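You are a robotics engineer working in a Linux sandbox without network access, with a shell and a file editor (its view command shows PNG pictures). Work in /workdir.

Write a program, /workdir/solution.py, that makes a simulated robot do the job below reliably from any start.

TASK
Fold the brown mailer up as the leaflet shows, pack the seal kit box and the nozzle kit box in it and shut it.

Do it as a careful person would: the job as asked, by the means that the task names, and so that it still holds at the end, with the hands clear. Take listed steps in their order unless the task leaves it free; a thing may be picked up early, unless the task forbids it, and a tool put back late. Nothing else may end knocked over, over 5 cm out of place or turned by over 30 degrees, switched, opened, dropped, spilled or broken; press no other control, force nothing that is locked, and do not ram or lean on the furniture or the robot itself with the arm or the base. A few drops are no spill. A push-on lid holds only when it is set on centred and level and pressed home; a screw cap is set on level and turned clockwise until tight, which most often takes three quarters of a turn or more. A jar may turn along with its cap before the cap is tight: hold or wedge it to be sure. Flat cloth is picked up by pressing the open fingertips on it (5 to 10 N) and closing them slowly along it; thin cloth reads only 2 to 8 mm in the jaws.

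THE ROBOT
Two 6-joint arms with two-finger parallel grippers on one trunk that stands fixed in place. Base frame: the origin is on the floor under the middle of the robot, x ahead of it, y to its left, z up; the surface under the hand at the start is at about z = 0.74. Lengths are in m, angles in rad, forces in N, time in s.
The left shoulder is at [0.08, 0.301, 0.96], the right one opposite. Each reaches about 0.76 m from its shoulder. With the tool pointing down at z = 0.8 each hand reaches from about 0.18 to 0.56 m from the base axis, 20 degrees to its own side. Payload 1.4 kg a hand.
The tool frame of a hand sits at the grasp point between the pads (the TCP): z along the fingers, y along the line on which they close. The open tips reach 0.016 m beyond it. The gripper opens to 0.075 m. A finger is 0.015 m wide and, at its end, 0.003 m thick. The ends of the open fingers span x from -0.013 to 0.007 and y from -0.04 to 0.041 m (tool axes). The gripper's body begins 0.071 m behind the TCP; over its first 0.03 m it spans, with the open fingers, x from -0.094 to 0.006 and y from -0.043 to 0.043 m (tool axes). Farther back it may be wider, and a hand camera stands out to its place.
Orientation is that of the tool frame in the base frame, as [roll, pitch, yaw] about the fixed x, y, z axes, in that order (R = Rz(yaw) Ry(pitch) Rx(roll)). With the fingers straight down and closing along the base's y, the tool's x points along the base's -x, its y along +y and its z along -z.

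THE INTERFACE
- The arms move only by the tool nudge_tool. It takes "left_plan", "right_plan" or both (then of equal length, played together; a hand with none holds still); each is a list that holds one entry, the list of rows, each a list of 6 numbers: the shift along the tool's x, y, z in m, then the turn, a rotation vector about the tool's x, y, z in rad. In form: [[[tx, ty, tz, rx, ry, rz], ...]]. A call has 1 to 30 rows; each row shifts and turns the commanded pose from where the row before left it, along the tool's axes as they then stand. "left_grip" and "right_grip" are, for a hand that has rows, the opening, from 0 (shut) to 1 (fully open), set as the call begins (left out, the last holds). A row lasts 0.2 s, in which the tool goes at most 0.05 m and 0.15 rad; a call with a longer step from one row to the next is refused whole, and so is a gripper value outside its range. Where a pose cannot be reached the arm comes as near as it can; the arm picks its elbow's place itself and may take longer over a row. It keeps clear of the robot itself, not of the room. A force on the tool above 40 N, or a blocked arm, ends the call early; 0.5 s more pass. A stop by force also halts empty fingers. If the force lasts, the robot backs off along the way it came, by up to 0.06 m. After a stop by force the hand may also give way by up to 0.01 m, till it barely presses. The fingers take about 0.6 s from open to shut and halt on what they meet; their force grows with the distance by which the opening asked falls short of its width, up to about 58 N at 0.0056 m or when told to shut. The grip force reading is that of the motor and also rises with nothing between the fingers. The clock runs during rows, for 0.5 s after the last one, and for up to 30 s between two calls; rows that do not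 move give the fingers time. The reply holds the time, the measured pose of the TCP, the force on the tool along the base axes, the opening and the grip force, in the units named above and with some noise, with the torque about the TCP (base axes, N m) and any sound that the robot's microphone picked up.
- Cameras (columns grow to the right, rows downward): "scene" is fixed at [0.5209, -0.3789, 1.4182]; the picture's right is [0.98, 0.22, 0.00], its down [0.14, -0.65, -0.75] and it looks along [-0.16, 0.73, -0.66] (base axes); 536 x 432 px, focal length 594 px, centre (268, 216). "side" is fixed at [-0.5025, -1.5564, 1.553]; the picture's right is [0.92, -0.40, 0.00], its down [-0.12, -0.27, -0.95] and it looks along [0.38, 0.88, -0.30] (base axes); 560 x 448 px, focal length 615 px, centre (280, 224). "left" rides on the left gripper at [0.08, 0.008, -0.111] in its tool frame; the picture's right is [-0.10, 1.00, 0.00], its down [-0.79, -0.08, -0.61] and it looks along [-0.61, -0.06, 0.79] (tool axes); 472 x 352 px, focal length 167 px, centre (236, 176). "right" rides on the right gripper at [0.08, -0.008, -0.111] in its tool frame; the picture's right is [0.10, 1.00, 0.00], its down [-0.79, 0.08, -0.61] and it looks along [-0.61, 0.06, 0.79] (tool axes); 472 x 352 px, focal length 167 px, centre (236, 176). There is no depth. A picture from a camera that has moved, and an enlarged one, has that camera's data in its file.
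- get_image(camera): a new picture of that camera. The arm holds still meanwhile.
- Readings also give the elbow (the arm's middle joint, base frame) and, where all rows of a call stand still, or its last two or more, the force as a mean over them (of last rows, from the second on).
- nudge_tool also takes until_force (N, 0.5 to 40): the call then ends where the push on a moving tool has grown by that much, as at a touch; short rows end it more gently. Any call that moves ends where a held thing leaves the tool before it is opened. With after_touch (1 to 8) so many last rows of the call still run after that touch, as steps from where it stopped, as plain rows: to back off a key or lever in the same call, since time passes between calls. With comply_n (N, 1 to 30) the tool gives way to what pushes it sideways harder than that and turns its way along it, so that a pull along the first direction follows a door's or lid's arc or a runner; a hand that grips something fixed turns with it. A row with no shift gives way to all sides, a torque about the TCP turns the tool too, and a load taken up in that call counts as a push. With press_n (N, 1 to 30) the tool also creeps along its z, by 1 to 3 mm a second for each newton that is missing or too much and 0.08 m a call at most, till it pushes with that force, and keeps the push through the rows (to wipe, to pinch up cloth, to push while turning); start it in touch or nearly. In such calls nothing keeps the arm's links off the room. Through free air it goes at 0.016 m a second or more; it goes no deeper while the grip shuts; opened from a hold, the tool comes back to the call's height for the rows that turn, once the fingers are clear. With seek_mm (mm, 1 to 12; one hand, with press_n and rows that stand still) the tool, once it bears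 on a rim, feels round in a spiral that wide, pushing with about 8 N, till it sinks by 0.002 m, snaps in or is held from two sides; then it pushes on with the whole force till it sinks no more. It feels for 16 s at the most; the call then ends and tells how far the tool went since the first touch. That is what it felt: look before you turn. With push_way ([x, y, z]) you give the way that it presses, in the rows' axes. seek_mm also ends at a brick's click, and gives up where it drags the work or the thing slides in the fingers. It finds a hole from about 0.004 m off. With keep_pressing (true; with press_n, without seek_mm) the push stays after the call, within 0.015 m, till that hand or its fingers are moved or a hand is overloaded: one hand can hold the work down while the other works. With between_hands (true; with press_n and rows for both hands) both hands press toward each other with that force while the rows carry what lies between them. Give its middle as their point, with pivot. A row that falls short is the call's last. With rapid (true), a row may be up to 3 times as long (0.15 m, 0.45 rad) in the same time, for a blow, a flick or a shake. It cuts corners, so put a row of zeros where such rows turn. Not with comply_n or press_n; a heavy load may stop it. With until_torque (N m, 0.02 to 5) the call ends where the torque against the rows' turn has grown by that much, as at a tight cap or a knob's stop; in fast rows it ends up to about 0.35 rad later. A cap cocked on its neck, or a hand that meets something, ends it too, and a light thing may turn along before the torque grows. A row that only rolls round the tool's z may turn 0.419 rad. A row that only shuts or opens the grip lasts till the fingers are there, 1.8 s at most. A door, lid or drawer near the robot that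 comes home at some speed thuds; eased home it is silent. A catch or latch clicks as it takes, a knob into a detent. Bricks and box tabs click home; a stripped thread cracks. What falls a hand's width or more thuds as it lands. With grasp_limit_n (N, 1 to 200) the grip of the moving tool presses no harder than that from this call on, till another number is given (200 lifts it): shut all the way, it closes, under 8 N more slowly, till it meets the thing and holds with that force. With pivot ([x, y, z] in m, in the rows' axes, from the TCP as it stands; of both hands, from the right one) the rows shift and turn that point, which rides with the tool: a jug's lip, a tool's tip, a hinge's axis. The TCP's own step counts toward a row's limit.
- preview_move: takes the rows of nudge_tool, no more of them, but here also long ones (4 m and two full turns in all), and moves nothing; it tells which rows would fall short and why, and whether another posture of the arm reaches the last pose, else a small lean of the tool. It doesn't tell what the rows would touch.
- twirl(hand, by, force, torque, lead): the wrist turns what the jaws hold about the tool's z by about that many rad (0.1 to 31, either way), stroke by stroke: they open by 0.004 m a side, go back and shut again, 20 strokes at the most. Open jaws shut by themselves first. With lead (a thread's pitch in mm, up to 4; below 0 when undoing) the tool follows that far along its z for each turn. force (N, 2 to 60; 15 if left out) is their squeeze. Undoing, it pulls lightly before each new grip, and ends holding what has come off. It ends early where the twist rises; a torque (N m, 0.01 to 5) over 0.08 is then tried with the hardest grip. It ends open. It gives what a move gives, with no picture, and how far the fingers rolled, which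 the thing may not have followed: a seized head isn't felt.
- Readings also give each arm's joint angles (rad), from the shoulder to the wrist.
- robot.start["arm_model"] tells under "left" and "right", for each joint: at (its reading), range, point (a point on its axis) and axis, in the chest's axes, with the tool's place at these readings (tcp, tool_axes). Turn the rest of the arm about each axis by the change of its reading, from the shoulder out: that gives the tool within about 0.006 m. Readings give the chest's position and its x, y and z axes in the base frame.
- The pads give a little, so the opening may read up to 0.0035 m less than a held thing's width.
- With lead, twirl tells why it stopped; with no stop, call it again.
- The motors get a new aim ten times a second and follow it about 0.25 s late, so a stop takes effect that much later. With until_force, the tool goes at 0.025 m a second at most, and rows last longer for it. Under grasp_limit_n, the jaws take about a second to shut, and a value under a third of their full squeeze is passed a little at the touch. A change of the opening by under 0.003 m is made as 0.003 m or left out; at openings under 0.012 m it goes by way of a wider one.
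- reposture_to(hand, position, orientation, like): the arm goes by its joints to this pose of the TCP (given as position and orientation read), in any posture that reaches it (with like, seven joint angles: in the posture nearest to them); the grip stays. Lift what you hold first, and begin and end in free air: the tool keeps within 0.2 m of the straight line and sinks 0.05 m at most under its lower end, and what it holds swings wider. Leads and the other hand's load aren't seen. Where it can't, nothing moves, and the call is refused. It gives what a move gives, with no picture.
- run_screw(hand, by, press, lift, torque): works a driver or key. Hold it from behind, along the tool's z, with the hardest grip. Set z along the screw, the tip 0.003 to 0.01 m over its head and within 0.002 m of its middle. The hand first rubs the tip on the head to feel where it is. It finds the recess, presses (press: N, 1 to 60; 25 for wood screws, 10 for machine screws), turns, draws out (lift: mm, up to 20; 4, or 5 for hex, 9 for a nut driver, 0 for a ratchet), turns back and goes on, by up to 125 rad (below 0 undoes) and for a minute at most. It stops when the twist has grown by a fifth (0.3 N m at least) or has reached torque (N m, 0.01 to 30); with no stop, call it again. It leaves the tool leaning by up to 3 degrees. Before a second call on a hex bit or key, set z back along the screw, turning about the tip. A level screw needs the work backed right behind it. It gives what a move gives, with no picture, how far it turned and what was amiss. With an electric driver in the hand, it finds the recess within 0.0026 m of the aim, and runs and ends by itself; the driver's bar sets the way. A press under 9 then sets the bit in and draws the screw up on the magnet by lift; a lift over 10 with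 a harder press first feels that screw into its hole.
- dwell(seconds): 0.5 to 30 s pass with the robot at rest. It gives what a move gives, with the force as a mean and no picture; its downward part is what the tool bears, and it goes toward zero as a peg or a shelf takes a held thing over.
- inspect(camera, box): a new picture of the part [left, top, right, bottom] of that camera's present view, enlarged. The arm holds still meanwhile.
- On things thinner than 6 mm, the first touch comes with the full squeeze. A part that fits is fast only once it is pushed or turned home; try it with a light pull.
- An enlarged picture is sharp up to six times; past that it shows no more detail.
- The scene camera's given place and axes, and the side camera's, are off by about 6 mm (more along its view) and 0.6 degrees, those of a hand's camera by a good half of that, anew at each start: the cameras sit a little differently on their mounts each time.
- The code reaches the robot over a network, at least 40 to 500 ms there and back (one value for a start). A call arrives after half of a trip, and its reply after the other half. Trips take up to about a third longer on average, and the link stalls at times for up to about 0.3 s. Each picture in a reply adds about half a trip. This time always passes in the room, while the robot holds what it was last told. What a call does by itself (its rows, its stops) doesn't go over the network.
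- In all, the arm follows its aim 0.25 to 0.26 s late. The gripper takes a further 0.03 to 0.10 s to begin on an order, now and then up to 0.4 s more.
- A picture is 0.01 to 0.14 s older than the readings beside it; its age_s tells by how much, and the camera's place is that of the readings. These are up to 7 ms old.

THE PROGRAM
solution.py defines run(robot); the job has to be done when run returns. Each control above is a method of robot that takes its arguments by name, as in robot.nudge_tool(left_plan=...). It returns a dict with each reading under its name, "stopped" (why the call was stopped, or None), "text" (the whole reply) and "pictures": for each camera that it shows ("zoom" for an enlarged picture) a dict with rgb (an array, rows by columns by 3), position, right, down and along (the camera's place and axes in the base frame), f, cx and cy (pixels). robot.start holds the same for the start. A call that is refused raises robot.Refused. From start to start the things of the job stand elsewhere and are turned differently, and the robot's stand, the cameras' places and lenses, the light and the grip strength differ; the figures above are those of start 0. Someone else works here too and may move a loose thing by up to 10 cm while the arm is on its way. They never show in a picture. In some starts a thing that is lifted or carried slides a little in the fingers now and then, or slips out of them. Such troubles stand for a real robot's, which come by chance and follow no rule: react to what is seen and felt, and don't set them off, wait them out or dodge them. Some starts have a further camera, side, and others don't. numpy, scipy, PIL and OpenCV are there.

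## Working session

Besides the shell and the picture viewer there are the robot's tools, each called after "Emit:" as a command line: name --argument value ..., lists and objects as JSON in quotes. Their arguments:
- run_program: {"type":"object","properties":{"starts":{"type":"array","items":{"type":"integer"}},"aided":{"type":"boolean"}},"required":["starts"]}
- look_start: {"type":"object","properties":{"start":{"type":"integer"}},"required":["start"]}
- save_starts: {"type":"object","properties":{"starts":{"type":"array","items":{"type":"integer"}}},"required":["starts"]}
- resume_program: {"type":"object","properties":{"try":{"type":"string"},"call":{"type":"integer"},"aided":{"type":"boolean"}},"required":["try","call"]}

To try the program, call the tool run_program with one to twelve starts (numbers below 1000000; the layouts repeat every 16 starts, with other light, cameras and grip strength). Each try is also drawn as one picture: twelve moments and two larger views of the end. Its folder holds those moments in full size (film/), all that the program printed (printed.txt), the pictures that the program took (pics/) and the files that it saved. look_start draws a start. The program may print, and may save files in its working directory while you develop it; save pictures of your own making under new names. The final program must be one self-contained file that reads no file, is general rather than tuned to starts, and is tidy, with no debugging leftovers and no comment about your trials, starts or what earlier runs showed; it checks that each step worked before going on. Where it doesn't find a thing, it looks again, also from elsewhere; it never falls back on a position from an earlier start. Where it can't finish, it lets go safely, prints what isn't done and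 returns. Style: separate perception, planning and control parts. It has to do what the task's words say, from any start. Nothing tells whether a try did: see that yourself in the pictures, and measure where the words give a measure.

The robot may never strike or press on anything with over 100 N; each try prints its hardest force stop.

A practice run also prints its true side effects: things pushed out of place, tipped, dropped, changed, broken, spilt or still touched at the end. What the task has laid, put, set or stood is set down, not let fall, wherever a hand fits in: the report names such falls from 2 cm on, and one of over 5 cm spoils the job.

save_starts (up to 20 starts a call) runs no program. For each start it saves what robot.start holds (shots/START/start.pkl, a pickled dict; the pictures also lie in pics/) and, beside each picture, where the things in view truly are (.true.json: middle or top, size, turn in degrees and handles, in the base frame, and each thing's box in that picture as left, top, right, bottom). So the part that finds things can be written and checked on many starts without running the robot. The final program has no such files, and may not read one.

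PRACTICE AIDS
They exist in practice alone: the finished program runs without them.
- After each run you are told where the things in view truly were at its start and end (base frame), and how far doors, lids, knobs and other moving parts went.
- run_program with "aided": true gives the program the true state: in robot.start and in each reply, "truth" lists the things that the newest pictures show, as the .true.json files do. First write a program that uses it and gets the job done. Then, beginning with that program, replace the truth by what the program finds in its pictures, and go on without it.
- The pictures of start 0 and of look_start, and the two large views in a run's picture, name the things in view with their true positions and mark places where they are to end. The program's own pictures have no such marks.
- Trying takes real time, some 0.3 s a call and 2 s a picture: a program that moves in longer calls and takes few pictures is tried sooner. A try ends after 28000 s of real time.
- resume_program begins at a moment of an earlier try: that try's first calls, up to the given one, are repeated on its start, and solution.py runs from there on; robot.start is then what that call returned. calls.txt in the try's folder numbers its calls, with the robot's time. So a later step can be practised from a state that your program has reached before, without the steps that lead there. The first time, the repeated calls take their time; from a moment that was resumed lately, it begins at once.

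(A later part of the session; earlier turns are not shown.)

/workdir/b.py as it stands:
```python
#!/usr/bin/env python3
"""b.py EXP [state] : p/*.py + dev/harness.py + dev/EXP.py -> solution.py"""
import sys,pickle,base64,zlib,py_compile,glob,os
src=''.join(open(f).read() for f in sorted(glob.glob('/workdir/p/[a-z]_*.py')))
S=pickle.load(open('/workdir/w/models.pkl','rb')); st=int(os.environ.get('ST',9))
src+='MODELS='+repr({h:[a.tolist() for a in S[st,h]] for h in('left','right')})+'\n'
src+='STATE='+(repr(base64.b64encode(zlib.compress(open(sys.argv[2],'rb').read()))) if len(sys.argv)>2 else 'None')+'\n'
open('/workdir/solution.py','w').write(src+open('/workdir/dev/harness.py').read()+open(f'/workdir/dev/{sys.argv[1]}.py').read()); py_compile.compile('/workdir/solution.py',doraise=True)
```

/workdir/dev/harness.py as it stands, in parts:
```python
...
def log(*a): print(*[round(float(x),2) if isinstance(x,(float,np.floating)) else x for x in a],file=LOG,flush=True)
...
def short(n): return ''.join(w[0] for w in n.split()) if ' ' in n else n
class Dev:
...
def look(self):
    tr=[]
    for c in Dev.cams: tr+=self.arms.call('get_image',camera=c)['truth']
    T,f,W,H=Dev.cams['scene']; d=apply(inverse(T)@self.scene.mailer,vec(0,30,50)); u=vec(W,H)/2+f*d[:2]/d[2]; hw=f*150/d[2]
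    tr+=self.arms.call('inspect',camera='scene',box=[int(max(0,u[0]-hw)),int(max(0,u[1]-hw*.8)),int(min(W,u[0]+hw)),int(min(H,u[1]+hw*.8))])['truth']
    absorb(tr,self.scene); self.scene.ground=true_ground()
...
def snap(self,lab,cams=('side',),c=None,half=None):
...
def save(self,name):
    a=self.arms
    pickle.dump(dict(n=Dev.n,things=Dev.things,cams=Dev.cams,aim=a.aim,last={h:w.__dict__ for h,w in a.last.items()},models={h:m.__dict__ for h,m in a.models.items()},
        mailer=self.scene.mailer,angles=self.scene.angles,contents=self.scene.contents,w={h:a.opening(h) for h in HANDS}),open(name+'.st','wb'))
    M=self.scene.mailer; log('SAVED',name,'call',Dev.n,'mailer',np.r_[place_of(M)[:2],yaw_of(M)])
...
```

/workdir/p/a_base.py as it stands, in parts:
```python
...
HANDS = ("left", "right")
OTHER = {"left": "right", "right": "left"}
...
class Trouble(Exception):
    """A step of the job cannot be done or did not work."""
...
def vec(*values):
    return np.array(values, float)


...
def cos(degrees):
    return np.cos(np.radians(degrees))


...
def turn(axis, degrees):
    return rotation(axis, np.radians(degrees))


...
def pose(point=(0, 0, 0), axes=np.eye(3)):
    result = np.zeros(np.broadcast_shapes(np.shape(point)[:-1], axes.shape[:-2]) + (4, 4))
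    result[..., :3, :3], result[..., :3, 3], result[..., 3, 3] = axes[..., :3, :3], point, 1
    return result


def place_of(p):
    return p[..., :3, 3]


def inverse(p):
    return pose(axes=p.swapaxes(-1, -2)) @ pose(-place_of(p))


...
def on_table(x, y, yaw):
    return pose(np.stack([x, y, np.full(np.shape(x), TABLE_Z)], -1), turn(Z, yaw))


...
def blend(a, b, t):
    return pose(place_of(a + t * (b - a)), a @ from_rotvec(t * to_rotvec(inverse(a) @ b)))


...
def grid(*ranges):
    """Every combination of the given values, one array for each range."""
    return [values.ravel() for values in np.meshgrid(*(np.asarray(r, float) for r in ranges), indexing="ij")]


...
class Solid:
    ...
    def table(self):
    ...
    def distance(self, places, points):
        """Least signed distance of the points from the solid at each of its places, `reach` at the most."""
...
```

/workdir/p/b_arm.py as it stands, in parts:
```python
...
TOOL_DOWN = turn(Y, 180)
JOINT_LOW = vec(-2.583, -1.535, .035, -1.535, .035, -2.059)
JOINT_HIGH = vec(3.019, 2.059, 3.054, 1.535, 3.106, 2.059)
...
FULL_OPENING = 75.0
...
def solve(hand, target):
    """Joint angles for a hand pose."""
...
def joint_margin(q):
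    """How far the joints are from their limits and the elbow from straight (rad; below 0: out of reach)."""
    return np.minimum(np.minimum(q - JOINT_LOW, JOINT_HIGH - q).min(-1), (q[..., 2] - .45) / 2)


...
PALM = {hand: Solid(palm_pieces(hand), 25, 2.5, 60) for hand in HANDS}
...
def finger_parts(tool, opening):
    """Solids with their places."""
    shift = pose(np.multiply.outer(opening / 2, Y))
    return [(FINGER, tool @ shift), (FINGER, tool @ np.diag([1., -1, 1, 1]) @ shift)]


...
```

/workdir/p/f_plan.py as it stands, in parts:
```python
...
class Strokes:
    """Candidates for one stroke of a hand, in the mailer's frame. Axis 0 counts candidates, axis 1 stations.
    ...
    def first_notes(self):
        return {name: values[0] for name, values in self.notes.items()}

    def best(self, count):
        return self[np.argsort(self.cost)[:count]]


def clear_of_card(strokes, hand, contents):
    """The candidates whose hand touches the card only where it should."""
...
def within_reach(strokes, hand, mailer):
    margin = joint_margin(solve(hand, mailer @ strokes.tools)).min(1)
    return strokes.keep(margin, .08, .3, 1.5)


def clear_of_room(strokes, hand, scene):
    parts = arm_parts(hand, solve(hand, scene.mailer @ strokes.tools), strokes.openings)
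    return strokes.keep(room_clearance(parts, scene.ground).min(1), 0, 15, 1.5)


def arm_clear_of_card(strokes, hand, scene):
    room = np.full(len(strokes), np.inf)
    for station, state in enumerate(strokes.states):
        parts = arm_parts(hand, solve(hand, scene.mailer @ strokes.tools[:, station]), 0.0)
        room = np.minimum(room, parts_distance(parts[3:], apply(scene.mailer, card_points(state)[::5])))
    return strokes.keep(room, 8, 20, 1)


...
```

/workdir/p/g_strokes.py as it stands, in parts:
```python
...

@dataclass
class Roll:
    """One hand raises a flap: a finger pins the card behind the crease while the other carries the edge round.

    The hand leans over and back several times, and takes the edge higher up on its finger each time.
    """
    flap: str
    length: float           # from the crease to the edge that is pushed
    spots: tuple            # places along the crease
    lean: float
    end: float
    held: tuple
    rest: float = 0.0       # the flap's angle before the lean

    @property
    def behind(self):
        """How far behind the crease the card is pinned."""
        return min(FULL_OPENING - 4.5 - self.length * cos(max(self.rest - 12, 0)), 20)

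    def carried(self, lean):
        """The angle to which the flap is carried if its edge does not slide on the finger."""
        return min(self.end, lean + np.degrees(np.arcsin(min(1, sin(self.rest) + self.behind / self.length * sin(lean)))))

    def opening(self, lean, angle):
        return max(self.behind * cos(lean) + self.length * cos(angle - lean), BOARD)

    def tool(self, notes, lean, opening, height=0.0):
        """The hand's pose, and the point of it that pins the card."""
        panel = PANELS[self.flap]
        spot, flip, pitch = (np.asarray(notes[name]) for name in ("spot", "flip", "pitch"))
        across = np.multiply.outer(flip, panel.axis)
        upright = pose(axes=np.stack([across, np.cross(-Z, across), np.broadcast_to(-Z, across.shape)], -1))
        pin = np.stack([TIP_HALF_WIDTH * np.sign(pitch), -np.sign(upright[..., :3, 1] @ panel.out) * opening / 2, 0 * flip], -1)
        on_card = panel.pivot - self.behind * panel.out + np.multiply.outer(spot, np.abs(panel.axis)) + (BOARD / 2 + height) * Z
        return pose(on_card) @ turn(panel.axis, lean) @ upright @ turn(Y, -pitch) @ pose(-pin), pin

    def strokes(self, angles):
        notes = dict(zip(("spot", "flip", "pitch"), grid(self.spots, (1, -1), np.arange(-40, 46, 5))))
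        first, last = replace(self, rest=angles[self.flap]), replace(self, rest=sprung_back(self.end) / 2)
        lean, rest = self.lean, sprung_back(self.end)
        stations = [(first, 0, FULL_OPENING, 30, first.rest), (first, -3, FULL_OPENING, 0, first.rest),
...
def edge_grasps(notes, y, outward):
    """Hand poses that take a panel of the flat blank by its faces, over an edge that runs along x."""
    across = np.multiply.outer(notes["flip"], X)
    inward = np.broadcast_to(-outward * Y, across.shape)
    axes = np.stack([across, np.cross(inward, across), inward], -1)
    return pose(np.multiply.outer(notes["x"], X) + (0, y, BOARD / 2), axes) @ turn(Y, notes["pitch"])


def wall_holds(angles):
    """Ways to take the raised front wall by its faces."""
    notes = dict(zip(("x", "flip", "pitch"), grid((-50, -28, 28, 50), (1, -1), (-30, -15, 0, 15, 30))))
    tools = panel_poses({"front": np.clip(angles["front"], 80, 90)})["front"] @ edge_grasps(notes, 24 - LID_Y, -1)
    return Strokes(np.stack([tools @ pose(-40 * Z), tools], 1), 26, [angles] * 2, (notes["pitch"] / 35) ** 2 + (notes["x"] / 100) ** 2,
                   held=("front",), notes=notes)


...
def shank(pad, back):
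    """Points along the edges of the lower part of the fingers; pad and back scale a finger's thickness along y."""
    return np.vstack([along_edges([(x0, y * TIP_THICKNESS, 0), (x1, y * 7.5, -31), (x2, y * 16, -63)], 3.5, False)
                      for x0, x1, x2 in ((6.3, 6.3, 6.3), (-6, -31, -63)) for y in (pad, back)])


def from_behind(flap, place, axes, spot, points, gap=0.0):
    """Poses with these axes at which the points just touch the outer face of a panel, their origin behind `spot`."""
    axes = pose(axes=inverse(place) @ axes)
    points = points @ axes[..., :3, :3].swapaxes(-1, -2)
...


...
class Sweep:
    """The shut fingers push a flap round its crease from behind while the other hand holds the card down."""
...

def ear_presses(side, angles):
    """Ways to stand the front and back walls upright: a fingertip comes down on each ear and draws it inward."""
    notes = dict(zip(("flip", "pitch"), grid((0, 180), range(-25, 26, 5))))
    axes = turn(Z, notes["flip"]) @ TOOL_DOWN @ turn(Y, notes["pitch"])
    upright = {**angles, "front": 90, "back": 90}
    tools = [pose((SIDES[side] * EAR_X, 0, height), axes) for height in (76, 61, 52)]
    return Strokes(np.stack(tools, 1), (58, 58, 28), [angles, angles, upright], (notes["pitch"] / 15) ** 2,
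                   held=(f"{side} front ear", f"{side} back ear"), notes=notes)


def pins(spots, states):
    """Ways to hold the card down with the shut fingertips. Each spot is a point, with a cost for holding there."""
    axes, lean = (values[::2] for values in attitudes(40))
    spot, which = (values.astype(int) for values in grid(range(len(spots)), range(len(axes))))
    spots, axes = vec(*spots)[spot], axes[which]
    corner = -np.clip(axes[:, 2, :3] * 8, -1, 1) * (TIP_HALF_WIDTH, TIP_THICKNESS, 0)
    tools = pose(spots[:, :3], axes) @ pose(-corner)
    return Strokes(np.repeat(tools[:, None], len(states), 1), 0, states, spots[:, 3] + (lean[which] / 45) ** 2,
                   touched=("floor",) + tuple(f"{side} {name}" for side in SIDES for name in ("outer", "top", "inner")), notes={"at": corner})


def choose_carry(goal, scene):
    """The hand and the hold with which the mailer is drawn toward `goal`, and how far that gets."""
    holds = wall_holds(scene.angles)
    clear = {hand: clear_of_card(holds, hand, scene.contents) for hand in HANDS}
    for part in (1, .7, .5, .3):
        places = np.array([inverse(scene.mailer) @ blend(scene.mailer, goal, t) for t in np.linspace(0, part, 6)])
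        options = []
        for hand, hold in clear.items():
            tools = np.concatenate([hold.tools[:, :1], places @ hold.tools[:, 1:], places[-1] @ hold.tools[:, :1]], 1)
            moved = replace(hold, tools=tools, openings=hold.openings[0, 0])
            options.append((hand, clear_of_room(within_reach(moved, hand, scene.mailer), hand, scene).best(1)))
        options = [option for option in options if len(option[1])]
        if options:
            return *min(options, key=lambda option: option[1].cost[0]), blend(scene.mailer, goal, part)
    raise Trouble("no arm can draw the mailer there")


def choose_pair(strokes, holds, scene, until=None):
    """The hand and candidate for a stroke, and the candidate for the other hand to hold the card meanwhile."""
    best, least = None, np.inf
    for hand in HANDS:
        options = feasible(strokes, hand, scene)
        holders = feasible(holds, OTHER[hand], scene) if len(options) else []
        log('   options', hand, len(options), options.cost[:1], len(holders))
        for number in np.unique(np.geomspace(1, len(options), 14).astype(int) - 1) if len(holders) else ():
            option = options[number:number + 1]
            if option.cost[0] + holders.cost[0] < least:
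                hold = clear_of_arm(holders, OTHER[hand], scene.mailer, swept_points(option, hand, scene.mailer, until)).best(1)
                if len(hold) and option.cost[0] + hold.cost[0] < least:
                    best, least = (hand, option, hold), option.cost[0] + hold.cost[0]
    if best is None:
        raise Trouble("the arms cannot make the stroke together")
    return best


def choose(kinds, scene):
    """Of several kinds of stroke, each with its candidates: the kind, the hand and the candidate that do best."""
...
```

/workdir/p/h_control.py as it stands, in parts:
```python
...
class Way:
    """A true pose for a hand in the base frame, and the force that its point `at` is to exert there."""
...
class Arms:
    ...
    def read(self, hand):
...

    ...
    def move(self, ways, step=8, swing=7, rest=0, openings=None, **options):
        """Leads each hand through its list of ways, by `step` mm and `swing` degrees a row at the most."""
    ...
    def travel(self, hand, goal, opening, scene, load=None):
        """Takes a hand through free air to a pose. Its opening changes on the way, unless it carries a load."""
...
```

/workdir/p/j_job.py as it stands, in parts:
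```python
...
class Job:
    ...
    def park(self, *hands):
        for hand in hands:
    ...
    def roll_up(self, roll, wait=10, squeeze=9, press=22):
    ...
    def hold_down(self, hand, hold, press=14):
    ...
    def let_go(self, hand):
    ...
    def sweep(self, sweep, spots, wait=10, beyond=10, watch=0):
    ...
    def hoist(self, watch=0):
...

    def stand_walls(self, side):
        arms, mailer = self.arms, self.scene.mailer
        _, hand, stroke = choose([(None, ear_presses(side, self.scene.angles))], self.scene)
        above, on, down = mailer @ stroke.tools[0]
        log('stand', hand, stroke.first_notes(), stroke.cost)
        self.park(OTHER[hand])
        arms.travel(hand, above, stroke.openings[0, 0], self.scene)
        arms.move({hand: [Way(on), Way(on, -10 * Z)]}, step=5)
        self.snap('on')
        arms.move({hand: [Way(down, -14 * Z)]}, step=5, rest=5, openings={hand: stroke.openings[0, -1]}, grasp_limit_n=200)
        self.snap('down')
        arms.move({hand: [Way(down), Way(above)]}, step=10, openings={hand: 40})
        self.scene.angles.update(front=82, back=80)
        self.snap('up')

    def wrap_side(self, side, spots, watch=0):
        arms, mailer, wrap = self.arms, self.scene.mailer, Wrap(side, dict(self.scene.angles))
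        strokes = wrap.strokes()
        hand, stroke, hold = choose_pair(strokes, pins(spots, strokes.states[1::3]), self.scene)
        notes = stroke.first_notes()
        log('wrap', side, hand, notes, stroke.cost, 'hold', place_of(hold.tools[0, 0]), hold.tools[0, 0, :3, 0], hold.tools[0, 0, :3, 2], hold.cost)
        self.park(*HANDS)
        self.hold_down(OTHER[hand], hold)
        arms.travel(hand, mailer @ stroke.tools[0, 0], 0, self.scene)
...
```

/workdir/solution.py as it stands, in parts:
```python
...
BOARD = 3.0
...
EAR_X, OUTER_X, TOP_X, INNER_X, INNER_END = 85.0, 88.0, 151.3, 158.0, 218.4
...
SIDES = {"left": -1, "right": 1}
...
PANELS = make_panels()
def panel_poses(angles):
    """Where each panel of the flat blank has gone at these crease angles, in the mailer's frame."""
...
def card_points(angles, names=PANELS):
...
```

```bash
cd /workdir && python3 - <<'E'
import re
s=open('p/g_strokes.py').read()
a=s.index('@dataclass\nclass Wrap:'); b=s.index('def ear_presses')
s=s[:a]+'''@dataclass
class Wrap:
    """One finger scoops a side up and rolls its inner wall over; the other backs the outer wall for the pinch."""
    side: str
    angles: dict
    REACH = 199             # where on the blank the fingertip pushes

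    def stations(self):
        """Angle of the outer wall, fold of the inner wall against it, the hand's lean, and its opening unless that follows."""
        rise = [(outer, 0, lean, 0) for outer, lean in np.linspace((self.angles[self.side + " outer"], 55), (92, 45), 6)]
        return rise + [(92, 15, 45, 25), (91, 35, 45, 55), (90, 55, 45, 75), (90, 74, 45, None), (90, 90, 40, None),
                       (90, 105, 34, None), (90, 120, 27, None), (90, 135, 20, None), (90, 150, 12, None),
                       (90, 165, 6, None), (90, 180, 0, None)]

    def state(self, station):
        top = np.interp(station[1], (0, 130, 150, 180), (0, 120, 120, 90))
        return {**self.angles, self.side + " outer": station[0], self.side + " top": top, self.side + " inner": station[1] - top}

    def tool(self, notes, station, gap=0.0):
        """The hand's pose and opening."""
        s, (_, _, lean, opening), flip, flap = SIDES[self.side], station, np.asarray(notes["flip"]), self.side + " inner"
        axes = turn(Y, s * lean) @ turn(Z, 90 * s * flip) @ TOOL_DOWN @ turn(Y, notes["pitch"])
        spot = np.stack([np.full(flip.shape, s * self.REACH), notes["y"]], -1)
        finger = shank(0, 1) * np.stack([flip ** 0, flip, flip ** 0], -1)[..., None, :]
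        tool = from_behind(flap, panel_poses(self.state(station))[flap], axes, spot, finger, gap)
        if opening is None:
            opening = np.minimum((OUTER_X + BOARD / 2 - s * tool[..., 0, 3]) / cos(lean), FULL_OPENING)
        return tool @ pose(np.multiply.outer(-flip * opening / 2, Y)), opening + 0 * flip

    def force(self, station):
        outer, fold, _, opening = station
        return turn(PANELS[self.side + " outer"].axis, outer + fold)[:3, 2] * (0 if opening is None else 1.8 if fold else .7)

    def strokes(self):
        notes = dict(zip(("y", "flip", "pitch"), grid((-24, -12, 0, 12), (1, -1), range(-40, 41, 10))))
        stations = self.stations()[::2]
        tools, openings = (np.stack(part, 1) for part in zip(self.tool(notes, stations[0], 7), *(self.tool(notes, station) for station in stations)))
        tools = np.concatenate([pose(35 * SIDES[self.side] * X + 8 * Z) @ tools[:, :1], tools], 1)
        return Strokes(tools, np.c_[openings[:, 0], openings], [self.angles] * 2 + [self.state(station) for station in stations],
                       (notes["pitch"] / 35) ** 2 + (notes["y"] / 30) ** 2,
                       held=tuple(f"{self.side} {name}" for name in ("outer", "top", "inner", "front ear", "back ear")), notes=notes)


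def rocked(side, angle):
    """The mailer's place when it is tipped onto one side, which bends that side's crease against the table."""
    edge = vec(SIDES[side] * OUTER_X, 0, 0)
    return pose(edge + min(angle / 5, 3) * Z) @ turn(Y, SIDES[side] * angle) @ pose(-edge)


'''+s[b:]
a=s.index('def choose_carry'); b=s.index('def choose_pair')
s=s[:a]+'''def choose_hold(routes, scene):
    """The first of these routes, each a list of places, along which a hand can lead the mailer; that hand and its hold."""
    holds = wall_holds(scene.angles)
    clear = {hand: clear_of_card(holds, hand, scene.contents) for hand in HANDS}
    for places in map(np.array, routes):
        options = []
        for hand, hold in clear.items():
            tools = np.concatenate([hold.tools[:, :1], places @ hold.tools[:, 1:], places[-1] @ hold.tools[:, :1]], 1)
            moved = replace(hold, tools=tools, openings=hold.openings[0, 0])
            options.append((hand, clear_of_room(within_reach(moved, hand, scene.mailer), hand, scene).best(1)))
        options = [option for option in options if len(option[1])]
        if options:
            return places, *min(options, key=lambda option: option[1].cost[0])
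    raise Trouble("no arm can lead the mailer that way")


'''+s[b:]
open('p/g_strokes.py','w').write(s)
s=open('p/j_job.py').read()
a=s.index('    def wrap_side')
s=s[:a]+'''    def wrap_side(self, side, spots, watch=()):
        arms, mailer, wrap = self.arms, self.scene.mailer, Wrap(side, dict(self.scene.angles))
        strokes = wrap.strokes()
        hand, stroke, hold = choose_pair(strokes, pins(spots, strokes.states[2::3]), self.scene)
        notes = stroke.first_notes()
        log('wrap', side, hand, notes, stroke.cost, 'hold', place_of(hold.tools[0, 0]), hold.tools[0, 0, :3, 0], hold.tools[0, 0, :3, 2], hold.cost)
        self.park(*HANDS)
        self.hold_down(OTHER[hand], hold)
        arms.travel(hand, mailer @ stroke.tools[0, 0], 0, self.scene)
        arms.move({hand: [Way(mailer @ stroke.tools[0, 1])]})
        for k, station in enumerate(wrap.stations()):
            tool, opening = wrap.tool(notes, station)
            arms.move({hand: [Way(mailer @ tool, mailer[:3, :3] @ wrap.force(station))]}, step=9, openings={hand: opening}, grasp_limit_n=200)
            if k in (0, 5, 8, 11, 13, 14, 15, 16): self.snap(str(np.round(station[:2])), watch)
        arms.grip(hand, 0, 40)
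        self.snap('pinched', watch)
        arms.grip(hand, 30)
        self.scene.angles.update(wrap.state(station))
        self.snap('open', watch)
        arms.move({hand: [Way(arms.last[hand].tool @ pose(-55 * Z))]})
        self.let_go(OTHER[hand])
        self.look()

    def lead(self, routes, watch=()):
        """Takes the mailer by its front wall along the first of the routes that an arm can follow."""
        arms, start = self.arms, self.scene.mailer
        places, hand, hold = choose_hold(routes, self.scene)
        above, grip = hold.tools[0, :2]
        log('lead', hand, hold.first_notes(), hold.cost)
        self.park(OTHER[hand])
        arms.travel(hand, start @ above, hold.openings[0, 0], self.scene)
        arms.move({hand: [Way(start @ grip)]})
        arms.grip(hand, 0, 40, rest=5)
        for k, part in enumerate(np.split(places, watch)):
            arms.move({hand: [Way(start @ place @ grip) for place in part]}, step=10, swing=4, rest=3)
            if watch: self.snap(f'part {k}', ('scene',))
        self.scene.mailer = start @ places[-1]
        arms.grip(hand, hold.openings[0, 0])
        arms.move({hand: [Way(self.scene.mailer @ above)]})
        self.snap('led')
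        self.look()

    def carry(self, goal):
        start = self.scene.mailer
        self.lead([[inverse(start) @ blend(start, goal, t) for t in np.linspace(0, part, 6)] for part in (1, .7, .5, .3)])

    def rock(self):
        self.lead([[rocked(side, part * most) for side in SIDES for part in (0, .25, .5, .75, 1, .75, .5, .25)] + [np.eye(4)]
                   for most in (50, 42)], (5, 13))
        self.scene.angles.update({side + " outer": max(self.scene.angles[side + " outer"], 18) for side in SIDES})
'''
open('p/j_job.py','w').write(s)
E
cat > dev/e6.py <<'E'
def main(j):
    j.roll_up(Roll('tuck',57,(-35,0,35),50,140,('lid','tuck')),wait=6); j.save('tuck')
    j.hoist(); j.save('back')
    Dev.c,Dev.half=(0,0,60),150
    j.carry(on_table(400,-15,-92)); j.save('carried')
    for name in ('left back ear','right back ear','right front ear','left front ear'):
        s=SIDES[name.split()[0]]; y=-1 if 'front' in name else 1
        spots=[(-s*x,yy,3,x/200) for x in(35,55,70) for yy in (-20,-5,10)]
        j.sweep(Sweep(name,((s*122,63*y),(s*122,70*y)),140,dict(j.scene.angles)),spots); j.look(); j.save(short(name))
    j.park(*HANDS); j.snap('ears',('side','scene')); j.save('ears')
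E
./b.py e6 runs/029_start9/carried.st && time ./dry.py
```

```text
roll tuck right {'spot': 35.0, 'flip': 1.0, 'pitch': 5.0} [0.]
SAVED tuck call 82 mailer [ 387.5  -40.  -138. ]
   options left 0 [] 0
   options right 18 [0.2] 63
hoist right {'x': 0.0, 'flip': 1.0, 'pitch': -15.0, 'lean': 0.0} [0.2] hold [-137.1  -30.5    4.5] [ 0.9 -0.5  0. ] [ 0.3  0.6 -0.8] [1.7]
SAVED back call 110 mailer [ 387.5  -40.  -138. ]
lead left {'x': -28.0, 'flip': -1.0, 'pitch': 0.0} [0.1]
SAVED carried call 127 mailer [400. -15. -92.]
   options left 79 [0.6] 249
   options right 0 [] 0
sweep left back ear left [-122.   63.] 0.2 z [ 0.7  0.3 -0.6] x [-0.  -0.9 -0.5] [0.7] hold [ 70.4 -17.2   3.5] [-0.9 -0.5 -0. ] [0.4]
SAVED lbe call 148 mailer [400. -15. -92.]
   options left 0 [] 0
   options right 73 [0.8] 256
sweep right back ear right [122.  63.] 0.2 z [-0.6  0.  -0.8] x [-0.5 -0.7  0.5] [0.9] hold [-64.   -6.    5.2] [-0.8  0.5 -0.3] [0.6]
SAVED rbe call 169 mailer [400. -15. -92.]
   options left 0 [] 0
   options right 258 [0.] 255
sweep right front ear right [122. -63.] 0.0 z [-0.3  0.  -0.9] x [-0.8 -0.5  0.3] [0.1] hold [-64.   -6.    5.2] [-0.8  0.5 -0.3] [0.6]
SAVED rfe call 191 mailer [400. -15. -92.]
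   options left 262 [0.1] 239
   options right 0 [] 0
sweep left front ear left [-122.  -63.] 0.0 z [ 0.5  0.2 -0.9] x [ 0.8 -0.5  0.3] [0.2] hold [ 36.8 -14.4   5.2] [ 0.  -0.9 -0.3] [0.6]
SAVED lfe call 213 mailer [400. -15. -92.]
SAVED ears call 219 mailer [400. -15. -92.]
took 18.88

real	0m19.630s
user	0m18.434s
sys	0m1.287s
```

Emit:
resume_program --try "runs/029_start9" --call 40 --aided true

```text
start 9: the program ran to its end; ended at 434 s after 159 calls; force stops 0; side effects: none; picture: runs/046_start9/film.png
truly, at the start (base frame, m): brown mailer middle [0.389, -0.088, 0.741], turned -99.0 degrees; seal kit box middle [0.572, 0.161, 0.75], turned -174.0 degrees; brown mailer inside top [0.393, -0.089, 0.743], turned -99.0 degrees; nozzle kit box middle [0.255, -0.316, 0.75], turned -52.0 degrees; brown mailer right wall top middle [0.365, -0.241, 0.741], turned to -0.0 degrees (shut 90.0, open 0.0); brown mailer right inner wall middle [0.36, -0.275, 0.741], turned to -0.0 degrees (shut 90.0, open 0.0); brown mailer right front ear middle [0.292, -0.182, 0.741], turned to -0.0 degrees (shut 90.0, open 0.0); brown mailer right outer wall middle [0.371, -0.207, 0.741], turned to -0.0 degrees (shut 90.0, open 0.0); brown mailer right back ear middle [0.453, -0.207, 0.741], turned to 0.0 degrees (shut 90.0, open 0.0); brown mailer front wall middle [0.308, -0.075, 0.741], turned to 0.0 degrees (shut 90.0, open 0.0); inlet valve middle [0.182, -0.37, 0.753], turned -135.0 degrees; inlet valve middle [0.224, -0.412, 0.753], turned -110.0 degrees; brown mailer back wall middle [0.471, -0.101, 0.741], turned to -0.0 degrees (shut 90.0, open 0.0); inlet valve middle [0.267, -0.455, 0.753], turned -85.0 degrees; brown mailer right lid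 wing middle [0.536, -0.213, 0.741], turned to 0.0 degrees (shut 90.0, open 0.0); brown mailer left front ear middle [0.325, 0.031, 0.741], turned to -0.0 degrees (shut 90.0, open 0.0)
truly, at the end (base frame, m): brown mailer middle [0.403, -0.017, 0.741], turned -93.0 degrees; seal kit box middle [0.573, 0.171, 0.75], turned 174.0 degrees; brown mailer inside top [0.407, -0.017, 0.743], turned -93.0 degrees; nozzle kit box middle [0.255, -0.316, 0.75], turned -52.0 degrees; inlet valve middle [0.224, -0.412, 0.753], turned -110.0 degrees; inlet valve middle [0.182, -0.37, 0.753], turned -135.0 degrees; inlet valve middle [0.267, -0.455, 0.753], turned -85.0 degrees; brown mailer right inner wall middle [0.394, -0.205, 0.742], turned to -0.0 degrees (shut 90.0, open 0.0); brown mailer right wall top middle [0.396, -0.171, 0.742], turned to 0.1 degrees (shut 90.0, open 0.0); leaflet middle [0.34, -0.662, 0.873], turned -135.0 degrees; brown mailer left inner wall middle [0.412, 0.172, 0.742], turned to -0.1 degrees (shut 90.0, open 0.0); brown mailer right front ear middle [0.361, -0.099, 0.777], turned to 92.8 degrees (shut 90.0, open 0.0); brown mailer right lid wing middle [0.495, -0.121, 0.845], turned to 0.3 degrees (shut 90.0, open 0.0); brown mailer right outer wall middle [0.397, -0.137, 0.742], turned to 0.0 degrees (shut 90.0, open 0.0); brown mailer left wall top middle [0.41, 0.138, 0.742], turned to 0.9 degrees (shut 90.0, open 0.0); brown mailer right back ear middle [0.443, -0.102, 0.778], turned to 93.4 degrees (shut 90.0, open 0.0)
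truly, parts that move: brown mailer right wall top turns from 90 (shut) to 0 (open) degrees: -0 at the start, -0.1 to 0.1 on the way, 0.1 at the end; brown mailer right inner wall turns from 90 (shut) to 0 (open) degrees: -0 at the start, -0.1 to -0 on the way, -0 at the end; brown mailer right front ear turns from 90 (shut) to 0 (open) degrees: -0 at the start, -1 to 155.6 on the way, 92.8 at the end; brown mailer right outer wall turns from 90 (shut) to 0 (open) degrees: -0 at the start, -0 to 0.5 on the way, 0 at the end; brown mailer right back ear turns from 90 (shut) to 0 (open) degrees: 0 at the start, -1.3 to 156.6 on the way, 93.4 at the end; brown mailer front wall turns from 90 (shut) to 0 (open) degrees: 0 at the start, 0 to 79.6 on the way, 73.7 at the end; brown mailer back wall turns from 90 (shut) to 0 (open) degrees: -0 at the start, -0.1 to 138.7 on the way, 64.2 at the end; brown mailer right lid wing turns from 90 (shut) to 0 (open) degrees: 0 at the start, 0 to 0.3 on the way, 0.3 at the end
```

```bash
cd /workdir && ./sh.py 4 | cut -c1-220
```

```text
/workdir/runs/046_start9
roll tuck right {'spot': 35.0, 'flip': 1.0, 'pitch': 5.0} [0.]
[46] rest 0 w0 63.4 tips [ 31.9 206.5   2.6] [ 31.7 255.2  35.7] z [ -4.4  32.1 -47.3] w 58.9 g 5.5 F [ 3.2 -2.8 18.1]
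[51] rest 16 w0 65.0 tips [ 27.1 206.1   3. ] [ 28.  239.7  41.8] z [ -5.6  43.2 -37.2] w 51.4 g 6.2 F [ 3.2 -4.  15. ]
[56] rest 36 w0 57.4 tips [ 27.9 197.3   4.1] [ 28.8 224.1  35.5] z [ -5.2  43.5 -37. ] w 41.3 g 9.1 F [ 0.4 -2.1 18.5]
[58] held R [ 27.4 197.    2.8] err[-1.7  1.  -1.7] F[-0.1  1.7 21.3] w2.9
       dM=[ -2.1 -10.8  -0.5] tilt=0 tuck=136
[64] released R [ 27.7 244.5  21.6] err[-0.1  0.4  2.4] F[ 6.9 -3.6  0.4] w75.0
       dM=[-0.1 -0.  -0. ] tilt=0 tuck=79
SAVED tuck call 65 mailer [ 380.8  -29.5 -138.8]
   options left 0 [] 0
   options right 18 [0.2] 75
hoist right {'x': 30.0, 'flip': 1.0, 'pitch': -15.0, 'lean': 0.0} [0.8] hold [-125.2  -29.9    6. ] [0.7 0.4 0.5] [ 0.5  0.2 -0.9] [0.8]
[92] released L [-126.3  -31.3   12.2] err[-0.2 -1.3 -3.8] F[ 1.4 -1.7 -0.3] w0.0 R [ 38.3  59.  225.8] err[ 0.3 -0.8 -3.8] F[-1.2 -0.4 -1.3] w30.0
       dM=[ 0. -0. -0.] tilt=0 lfe=-1 lt=1 lbe=-1 lid=5 front=79 back=81 rbe=-1
SAVED back call 93 mailer [ 378.4  -29.  -139.7]
lead left {'x': -28.0, 'flip': -1.0, 'pitch': 0.0} [0.1]
[106] led L [-29.5 -65.2  75.2] err[-1.5  0.  -4.2] F[ 2.1  1.6 -2. ] w25.6
       dM=[ 1.7  3.2 -0.6] tilt=0 front=80 back=78 lid=5 lbe=-1 lt=1
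SAVED carried call 110 mailer [403.1 -16.8 -92.6]
   options left 69 [0.5] 247
   options right 0 [] 0
sweep left back ear left [-122.   63.] 0.2 z [ 0.6  0.2 -0.8] x [ 0.6 -0.7  0.3] [0.5] hold [ 68.2 -14.4   5.2] [-0.  -0.9 -0.3] [0.7]
[118] ready L [-121.4   78.8   11.9] err[0.  1.1 4.1] F[-0.2 -0.4  0.6] w0.0 R [ 71.8 -15.9   3.5] err[ 3.6 -1.6 -1.7] F[ 1.2 -1.  14.2] w0.0
[120] held L [-51.9  38.9  23.7] err[3.1 6.6 6.5] F[-0.6 -0.1  1.3] w0.0 R [ 71.8 -15.8   3.5] err[ 3.6 -1.5 -1.7] F[ 1.4 -1.5 14.3] w0.0
       dM=[-0.2  0.  -0. ] tilt=0 lbe=153 back=71 front=80 rbe=-1 lid=5
[125] released L [-104.4   21.2   21.8] err[0.2 1.6 1.9] F[1.  0.6 0.2] w0.0 R [ 72.1 -15.8   3.5] err[ 3.6 -1.5 -1.7] F[ 0.3 -1.1 14.7] w0.0
       dM=[ 0.1 -0.  -0. ] tilt=0 lbe=91 front=80 rbe=-1 back=71
SAVED lbe call 130 mailer [403.3 -16.5 -92.5]
   options left 0 [] 0
   options right 66 [0.5] 280
sweep right back ear right [122.  63.] 0.4 z [-0.8  0.  -0.6] x [ 0.2 -1.  -0.2] [0.7] hold [-64.  -21.    5.2] [ 0.8 -0.5  0.3] [0.6]
[139] ready L [-69.4 -22.    1.9] err[-5.3 -1.  -3.2] F[ 0.7 -0.7 13.4] w0.0 R [125.6  76.1   3.7] err[ 4.   1.1 -1.9] F[ 0.6  4.  -1.5] w0.0
[141] held L [-69.1 -22.1   2. ] err[-5.1 -1.1 -3.2] F[ 0.5 -0.8 13.7] w0.0 R [50.7 42.4 25.9] err[-4.2  7.8  6.4] F[ 1.  -1.9  0.6] w0.0
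       dM=[ 0.2 -0.3 -0.1] tilt=0 rbe=157 back=64 lbe=91 front=80 lid=5
[146] released L [-69.2 -22.1   2. ] err[-5.  -1.2 -3.2] F[-0.3  0.1 14.3] w0.0 R [102.7  24.   23.9] err[-0.3  1.4  0.2] F[-0.4  0.4 -0.5] w0.0
       dM=[ 0.  0. -0.] tilt=0 rbe=94 lbe=91 front=80 back=64
SAVED rbe call 151 mailer [403.  -16.8 -92.7]
   options left 0 [] 0
   options right 292 [0.] 293
sweep right front ear right [122. -63.] 0.0 z [-0.6  0.2 -0.8] x [-0.6 -0.7  0.3] [0.2] hold [-55. -20.   3.] [ 0.9 -0.5 -0. ] [0.3]
[160] ready L [-58.6 -20.1   0.7] err[-3.6 -0.1 -2.3] F[-0.2  1.4 12.1] w0.0 R [122.3 -74.5  10.4] err[ 0.6 -2.2  1. ] F[ 0.5 -1.6  1.3] w0.0
[162] held L [-58.5 -20.2   0.6] err[-3.5 -0.2 -2.4] F[-0.3  1.3 13.1] w0.0 R [ 56.1 -34.9  14.7] err[-0.9 -6.3 -2.7] F[0.8 0.3 0.1] w0.0
       dM=[ 0.  0. -0.] tilt=0 rfe=156 front=75 lbe=91 rbe=94 back=64
[167] released L [-58.4 -20.2   0.6] err[-3.4 -0.2 -2.4] F[ 0.1 -0.2 13.4] w0.0 R [103.9 -18.5  14.9] err[ 0.4  0.6 -4.2] F[-1.  -1.9  0.8] w0.0
       dM=[ 0.  0. -0.] tilt=0 rfe=93 front=75 lbe=91 rbe=94 back=64
SAVED rfe call 172 mailer [403.  -16.8 -92.7]
   options left 299 [0.] 289
   options right 0 [] 0
sweep left front ear left [-122.  -63.] 0.0 z [ 0.3  0.2 -0.9] x [ 0.7 -0.7  0.1] [0.1] hold [ 34.  -14.1   4. ] [-0.  -1.  -0.2] [0.4]
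[181] ready L [-122.4  -77.8    7.3] err[-0.8 -2.5  0.3] F[-1.3 -2.8  1.5] w0.0 R [ 35.9 -14.    2.3] err[ 1.8  0.1 -1.7] F[ 0.9 -0.4 13.5] w0.0
[183] held L [-55.2 -35.7  18.3] err[ 1.8 -5.9 -0.9] F[-0.4 -0.   0.2] w0.0 R [ 35.9 -14.    2.3] err[ 1.9  0.1 -1.7] F[ 1.4 -0.3 14.4] w0.0
       dM=[-0.  0.  0.] tilt=0 lfe=156 rfe=93 front=74 rbe=93 lbe=91 back=64 lid=5
[188] released L [-104.6  -22.2   18.8] err[-0.2 -1.4 -2.9] F[ 0.6  1.3 -1.4] w0.0 R [ 35.9 -14.    2.3] err[ 1.9  0.1 -1.7] F[ 1.   1.2 14.4] w0.0
       dM=[ 0.  0. -0.] tilt=0 lfe=93 rfe=93 front=74 lbe=91 rbe=93 back=64
SAVED lfe call 193 mailer [403.  -16.7 -92.7]
[197] ears
       dM=[ 0.3  0.  -0. ] tilt=0 rfe=93 rbe=93
SAVED ears call 199 mailer [403.  -16.7 -92.7]
took 268.11
```

View /workdir/w/a.png

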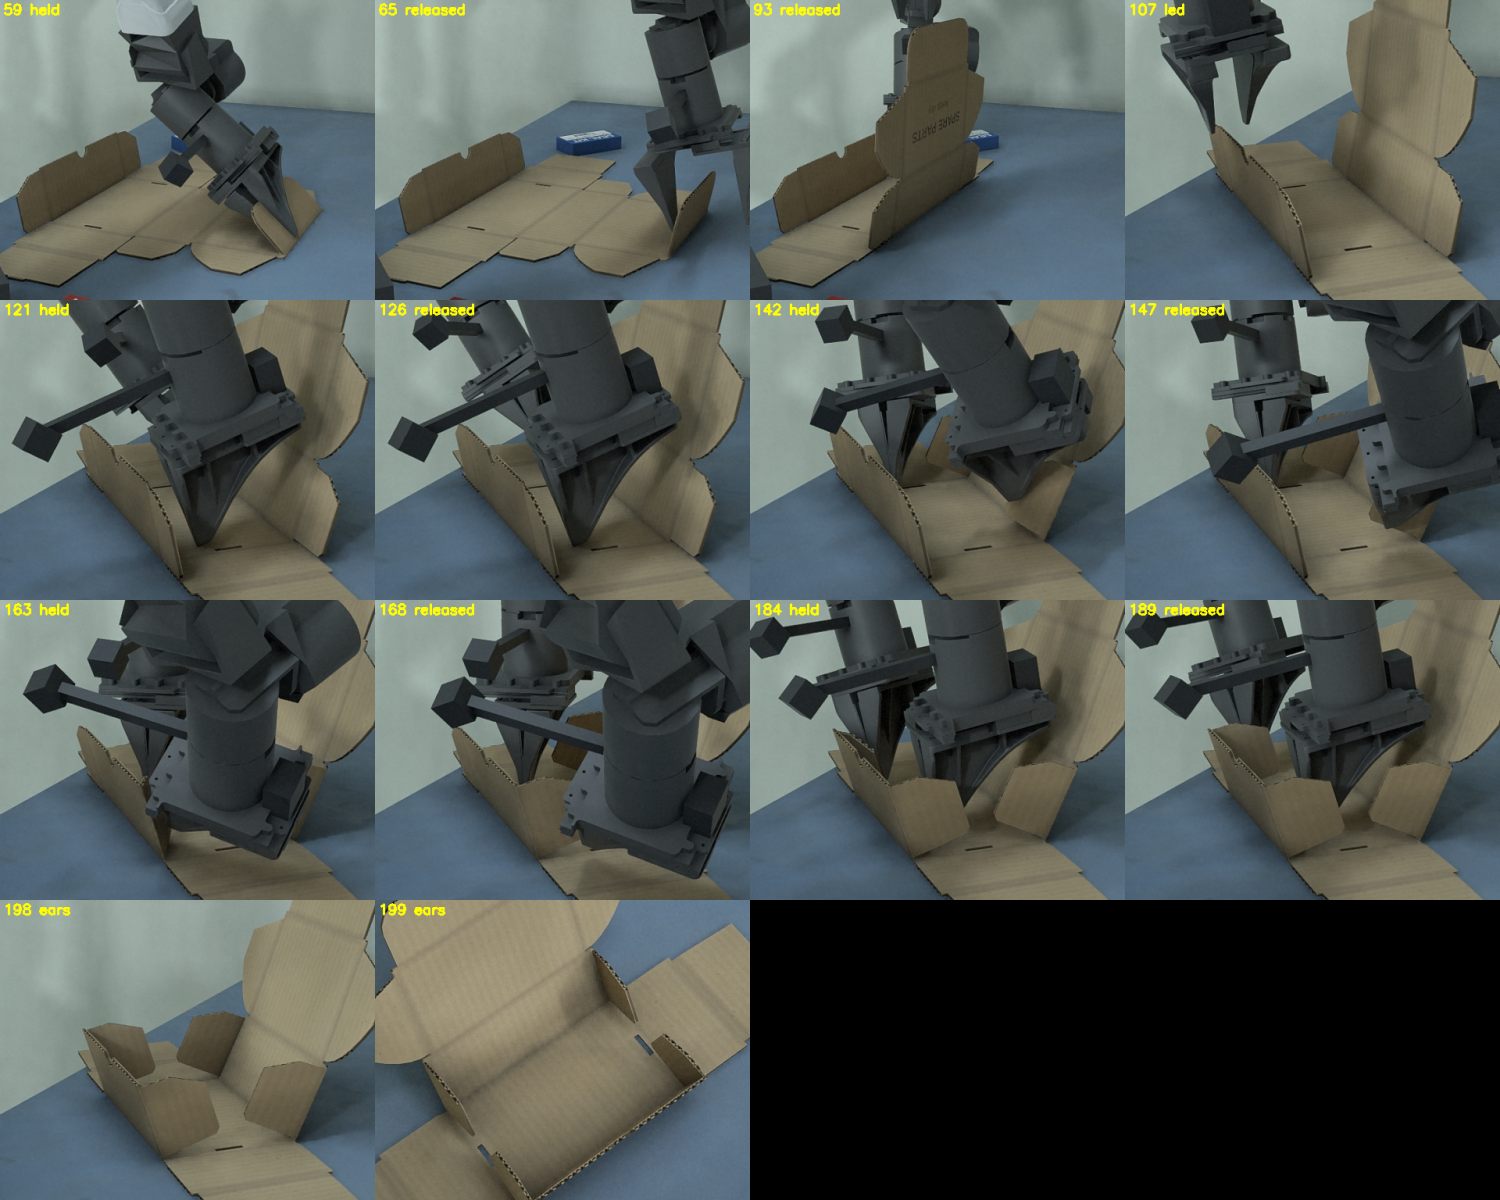

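```bash
cd /workdir && cat > dev/e7.py <<'E'
def main(j):
    Dev.c,Dev.half=(0,0,70),220
    j.rock(); j.save('rocked')
    Dev.c,Dev.half=(-90,0,50),130
    j.stand_walls('left'); j.park(*HANDS); j.look(); j.save('stood')
    j.wrap_side('left',[(x,y,3,(x+20)/150) for x in(30,50) for y in(-38,-20,0,20)],('scene',)); j.park(*HANDS); j.snap('side',('side','scene')); j.save('left')
E
./b.py e7 runs/046_start9/ears.st && time ./dry.py
```

```text
lead right {'x': 28.0, 'flip': 1.0, 'pitch': -30.0} [1.3]
SAVED rocked call 216 mailer [403.  -16.7 -92.7]
ABORT no arm can make the stroke
took 0.82

real	0m1.481s
user	0m1.493s
sys	0m0.091s
```

```bash
cd /workdir && ./b.py dbg runs/046_start9/ears.st && ./dry.py
```

```text
{'floor': 0.0, 'front': 73.7, 'back': 64.2, 'lid': 4.9, 'tuck': 0.8, 'left front ear': 92.9, 'left back ear': 91.3, 'left wing': 0.2, 'left outer': 0.3, 'left top': 0.9, 'left inner': -0.1, 'right front ear': 92.8, 'right back ear': 93.4, 'right wing': 0.3, 'right outer': 0.0, 'right top': 0.1, 'right inner': -0.0}
left 22 card-only 0 reach 14 room 14 card 0 arm 0
right 22 card-only 0 reach 4 room 4 card 0 arm 0
took 0.21
```

```bash
cd /workdir && python3 - <<'E'
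s=open('p/g_strokes.py').read()
a=s.index('def ear_presses'); b=s.index('def pins')
s=s[:a]+'''def ear_holds(wall, side, angles):
    """Ways to stand the front or back wall upright by one of its ears."""
    ear, outward = f"{side} {wall} ear", PANELS[wall].outward[1]
    notes = dict(zip(("x", "flip", "pitch"), grid(SIDES[side] * vec(112, 119), (1, -1), range(-60, 61, 10))))
    states = [angles] * 2 + [{**angles, wall: angle, ear: 90} for angle in ((angles[wall] + 94) / 2, 94, 82, 82)]
    tools = np.stack([panel_poses(state)[ear] @ edge_grasps(notes, outward * 88, outward) for state in states], 1)
    tools[:, [0, -1]] = tools[:, [0, -1]] @ pose(-32 * Z)
    return Strokes(tools, (24, 24, BOARD, BOARD, BOARD, 24), states, (1 + tools[:, :, 2, 2]).mean(1), held=(ear,), notes=notes)


'''+s[b:]
open('p/g_strokes.py','w').write(s)
s=open('p/j_job.py').read()
a=s.index('    def stand_walls'); b=s.index('    def wrap_side')
s=s[:a]+'''    def stand_wall(self, wall):
        arms, mailer = self.arms, self.scene.mailer
        side, hand, stroke = choose([(side, ear_holds(wall, side, self.scene.angles)) for side in SIDES], self.scene)
        above, grip, half, upright, rest, away = mailer @ stroke.tools[0]
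        log('stand', wall, side, hand, stroke.first_notes(), stroke.cost)
        self.park(OTHER[hand])
        arms.travel(hand, above, stroke.openings[0, 0], self.scene)
        arms.move({hand: [Way(grip)]})
        arms.grip(hand, 0, 40, rest=5)
        self.snap('on', ('scene',))
        arms.move({hand: [Way(grip, -4 * Z), Way(half, -4 * Z), Way(upright, -6 * Z)]}, swing=4, rest=5)
        self.snap('upright', ('scene',))
        arms.move({hand: [Way(rest, -1 * Z)]}, swing=4)
        arms.grip(hand, stroke.openings[0, -1])
        arms.move({hand: [Way(away)]})
        self.scene.angles.update(stroke.states[-1])
        self.snap('up')

'''+s[b:]
open('p/j_job.py','w').write(s)
E
sed -i "s/j.stand_walls('left')/j.stand_wall('back')/" dev/e7.py && ./b.py e7 runs/046_start9/ears.st && time ./dry.py
```

```text
lead right {'x': 28.0, 'flip': 1.0, 'pitch': -30.0} [1.3]
SAVED rocked call 216 mailer [403.  -16.7 -92.7]
ABORT no arm can make the stroke
took 0.85

real	0m1.384s
user	0m1.473s
sys	0m0.097s
```

```bash
cd /workdir && cat > dev/dbg.py <<'E'
def why(st,scene):
    for h in HANDS:
        a=within_reach(st,h,scene.mailer); b=clear_of_room(a,h,scene) if len(a) else a; c=clear_of_card(b,h,scene.contents) if len(b) else b; d=arm_clear_of_card(c.best(300),h,scene) if len(c) else c
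        log(h,len(st),'card-only',len(clear_of_card(st,h,scene.contents)),'reach',len(a),'room',len(b),'card',len(c),'arm',len(d))
def detail(st,scene,h,which):
    for k in which:
        out=[]
        for n,state in enumerate(st.states):
            T=st.tools[k,n]; q=solve(h,scene.mailer@T); parts=finger_parts(T,st.openings[k,n])+[(PALM[h],T)]
            d=min((float(sol.distance(pl,card_points(state,[p]))),p,'fFP'[i]) for p in PANELS for i,(sol,pl) in enumerate(parts) if i==2 or p not in st.held+st.touched)
            out.append(f'{d[0]:.0f}{d[2]}:{short(d[1])} j{joint_margin(q):.2f}@{np.minimum(q-JOINT_LOW,JOINT_HIGH-q).argmin()}')
        log({n:np.round(v[k],1).tolist() for n,v in st.notes.items() if v.ndim<3},' | '.join(out))
E
cat dev/dbg.py > dev/d1.py; cat >> dev/d1.py <<'E'
def main(j):
    st=ear_holds('back','left',j.scene.angles); why(st,j.scene); detail(st,j.scene,'left',[0,1,2,3,9,10,11,12,13,14,15,16,22,23,24,25])
E
./b.py d1 runs/046_start9/ears.st && ./dry.py
```

```text
left 52 card-only 0 reach 8 room 6 card 0 arm 0
right 52 card-only 3 reach 6 room 4 card 0 arm 0
{'x': -112.0, 'flip': 1.0, 'pitch': -60.0} -1f:back j-1.13@3 | -6F:lw j-1.12@3 | -6f:lw j-0.95@5 | -6f:lw j-0.85@5 | -6f:lw j-0.93@5 | -1f:back j-0.94@5
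{'x': -112.0, 'flip': 1.0, 'pitch': -50.0} -2f:lid j-1.02@3 | -9P:lid j-1.00@3 | -9P:lid j-0.89@5 | -9P:lid j-0.78@5 | -9P:lid j-0.87@5 | -2f:lid j-0.88@5
{'x': -112.0, 'flip': 1.0, 'pitch': -40.0} -8P:tuck j-0.91@5 | -14P:lw j-0.91@5 | -14P:lw j-0.82@5 | -14P:lw j-0.71@5 | -14P:lw j-0.80@5 | -8P:tuck j-0.81@5
{'x': -112.0, 'flip': 1.0, 'pitch': -30.0} -14P:tuck j-0.85@5 | -14P:lw j-0.84@5 | -14P:lw j-0.75@5 | -14P:lw j-0.65@5 | -14P:lw j-0.73@5 | -14P:tuck j-0.75@5
{'x': -112.0, 'flip': 1.0, 'pitch': 30.0} 4P:tuck j-0.49@5 | -8P:tuck j-0.50@5 | -8P:tuck j-0.47@5 | -8P:tuck j-0.44@5 | -8P:tuck j-0.46@5 | 4P:tuck j-0.44@5
{'x': -112.0, 'flip': 1.0, 'pitch': 40.0} 24P:tuck j-0.45@5 | 10P:tuck j-0.47@5 | -1f:lfe j-0.46@5 | -8f:front j-0.47@5 | -4f:front j-0.46@5 | 16F:lfe j-0.42@5
{'x': -112.0, 'flip': 1.0, 'pitch': 50.0} 30F:back j-0.43@5 | 12F:lfe j-0.45@5 | -6f:front j-0.47@5 | -9f:front j-0.53@5 | -3f:front j-0.48@5 | 7f:front j-0.43@5
{'x': -112.0, 'flip': 1.0, 'pitch': 60.0} 21F:lfe j-0.42@5 | -7f:front j-0.46@5 | -6f:front j-0.52@5 | -8f:front j-0.63@5 | -7f:front j-0.53@5 | -7f:front j-0.48@5
{'x': -112.0, 'flip': -1.0, 'pitch': -60.0} 30F:back j0.74@2 | 22F:back j0.72@2 | 16F:lfe j0.84@2 | -1F:lfe j0.63@2 | 11F:lfe j0.79@2 | 11F:lfe j0.72@2
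{'x': -112.0, 'flip': -1.0, 'pitch': -50.0} 30F:tuck j0.62@3 | 12F:lid j0.61@3 | 12F:lid j0.80@2 | 1F:lfe j0.74@2 | 12F:lid j0.83@2 | 20F:lfe j0.86@2
{'x': -112.0, 'flip': -1.0, 'pitch': -40.0} 10F:tuck j0.49@3 | -5F:lid j0.49@3 | -4F:lw j0.70@2 | -4F:lw j0.86@2 | -4F:lw j0.74@2 | 10F:tuck j0.75@2
{'x': -112.0, 'flip': -1.0, 'pitch': -30.0} -7F:tuck j0.32@3 | -14P:lid j0.34@3 | -14P:lid j0.59@3 | -14P:lid j0.77@2 | -14P:lid j0.63@3 | -7F:tuck j0.64@3
{'x': -112.0, 'flip': -1.0, 'pitch': 30.0} -2f:lw j-0.67@3 | -4f:lw j-0.64@3 | -6F:lw j-0.46@3 | -6F:lw j-0.27@3 | -6F:lw j-0.42@3 | -2f:lw j-0.46@3
{'x': -112.0, 'flip': -1.0, 'pitch': 40.0} -1F:lid j-0.79@3 | -4F:lid j-0.76@3 | -4F:lw j-0.57@3 | -4F:lw j-0.39@3 | -4F:lw j-0.54@3 | -1F:lid j-0.58@3
{'x': -112.0, 'flip': -1.0, 'pitch': 50.0} -1F:back j-0.90@3 | -3F:back j-0.88@3 | -3F:back j-0.69@3 | -3F:back j-0.50@3 | -3F:back j-0.66@3 | -1F:back j-0.69@3
{'x': -112.0, 'flip': -1.0, 'pitch': 60.0} -1F:back j-1.02@3 | -3F:back j-1.00@3 | -2F:back j-0.81@3 | -2F:back j-0.62@3 | -2F:back j-0.78@3 | -1F:back j-0.80@3
took 2.34
```

```bash
cd /workdir && python3 - <<'E'
s=open('p/g_strokes.py').read()
s=s.replace("(1, -1), range(-60, 61, 10))))\n    states = [angles] * 2 + [{**angles, wall: angle, ear: 90} for angle in ((angles[wall] + 94) / 2, 94, 82, 82)]","(1, -1), range(-60, 61, 5))))\n    states = [angles] * 2 + [{**angles, wall: angle, ear: 90} for angle in ((angles[wall] + 92) / 2, 92, 82, 82)]").replace("outward * 88, outward","outward * 91, outward")
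open('p/g_strokes.py','w').write(s)
E
./b.py e7 runs/046_start9/ears.st && time ./dry.py
```

```text
lead right {'x': 28.0, 'flip': 1.0, 'pitch': -30.0} [1.3]
SAVED rocked call 216 mailer [403.  -16.7 -92.7]
stand back left left {'x': -112.0, 'flip': -1.0, 'pitch': -50.0} [0.9]
SAVED stood call 235 mailer [403.  -16.7 -92.7]
   options left 10 [0.6] 193
   options right 0 [] 0
wrap left left {'y': 0.0, 'flip': -1.0, 'pitch': -30.0} [0.7] hold [ 28.  -32.2   4.8] [-0.  -1.  -0.2] [-0.3  0.2 -0.9] [1.3]
SAVED left call 283 mailer [403.  -16.7 -92.7]
took 4.92

real	0m5.460s
user	0m5.317s
sys	0m0.280s
```

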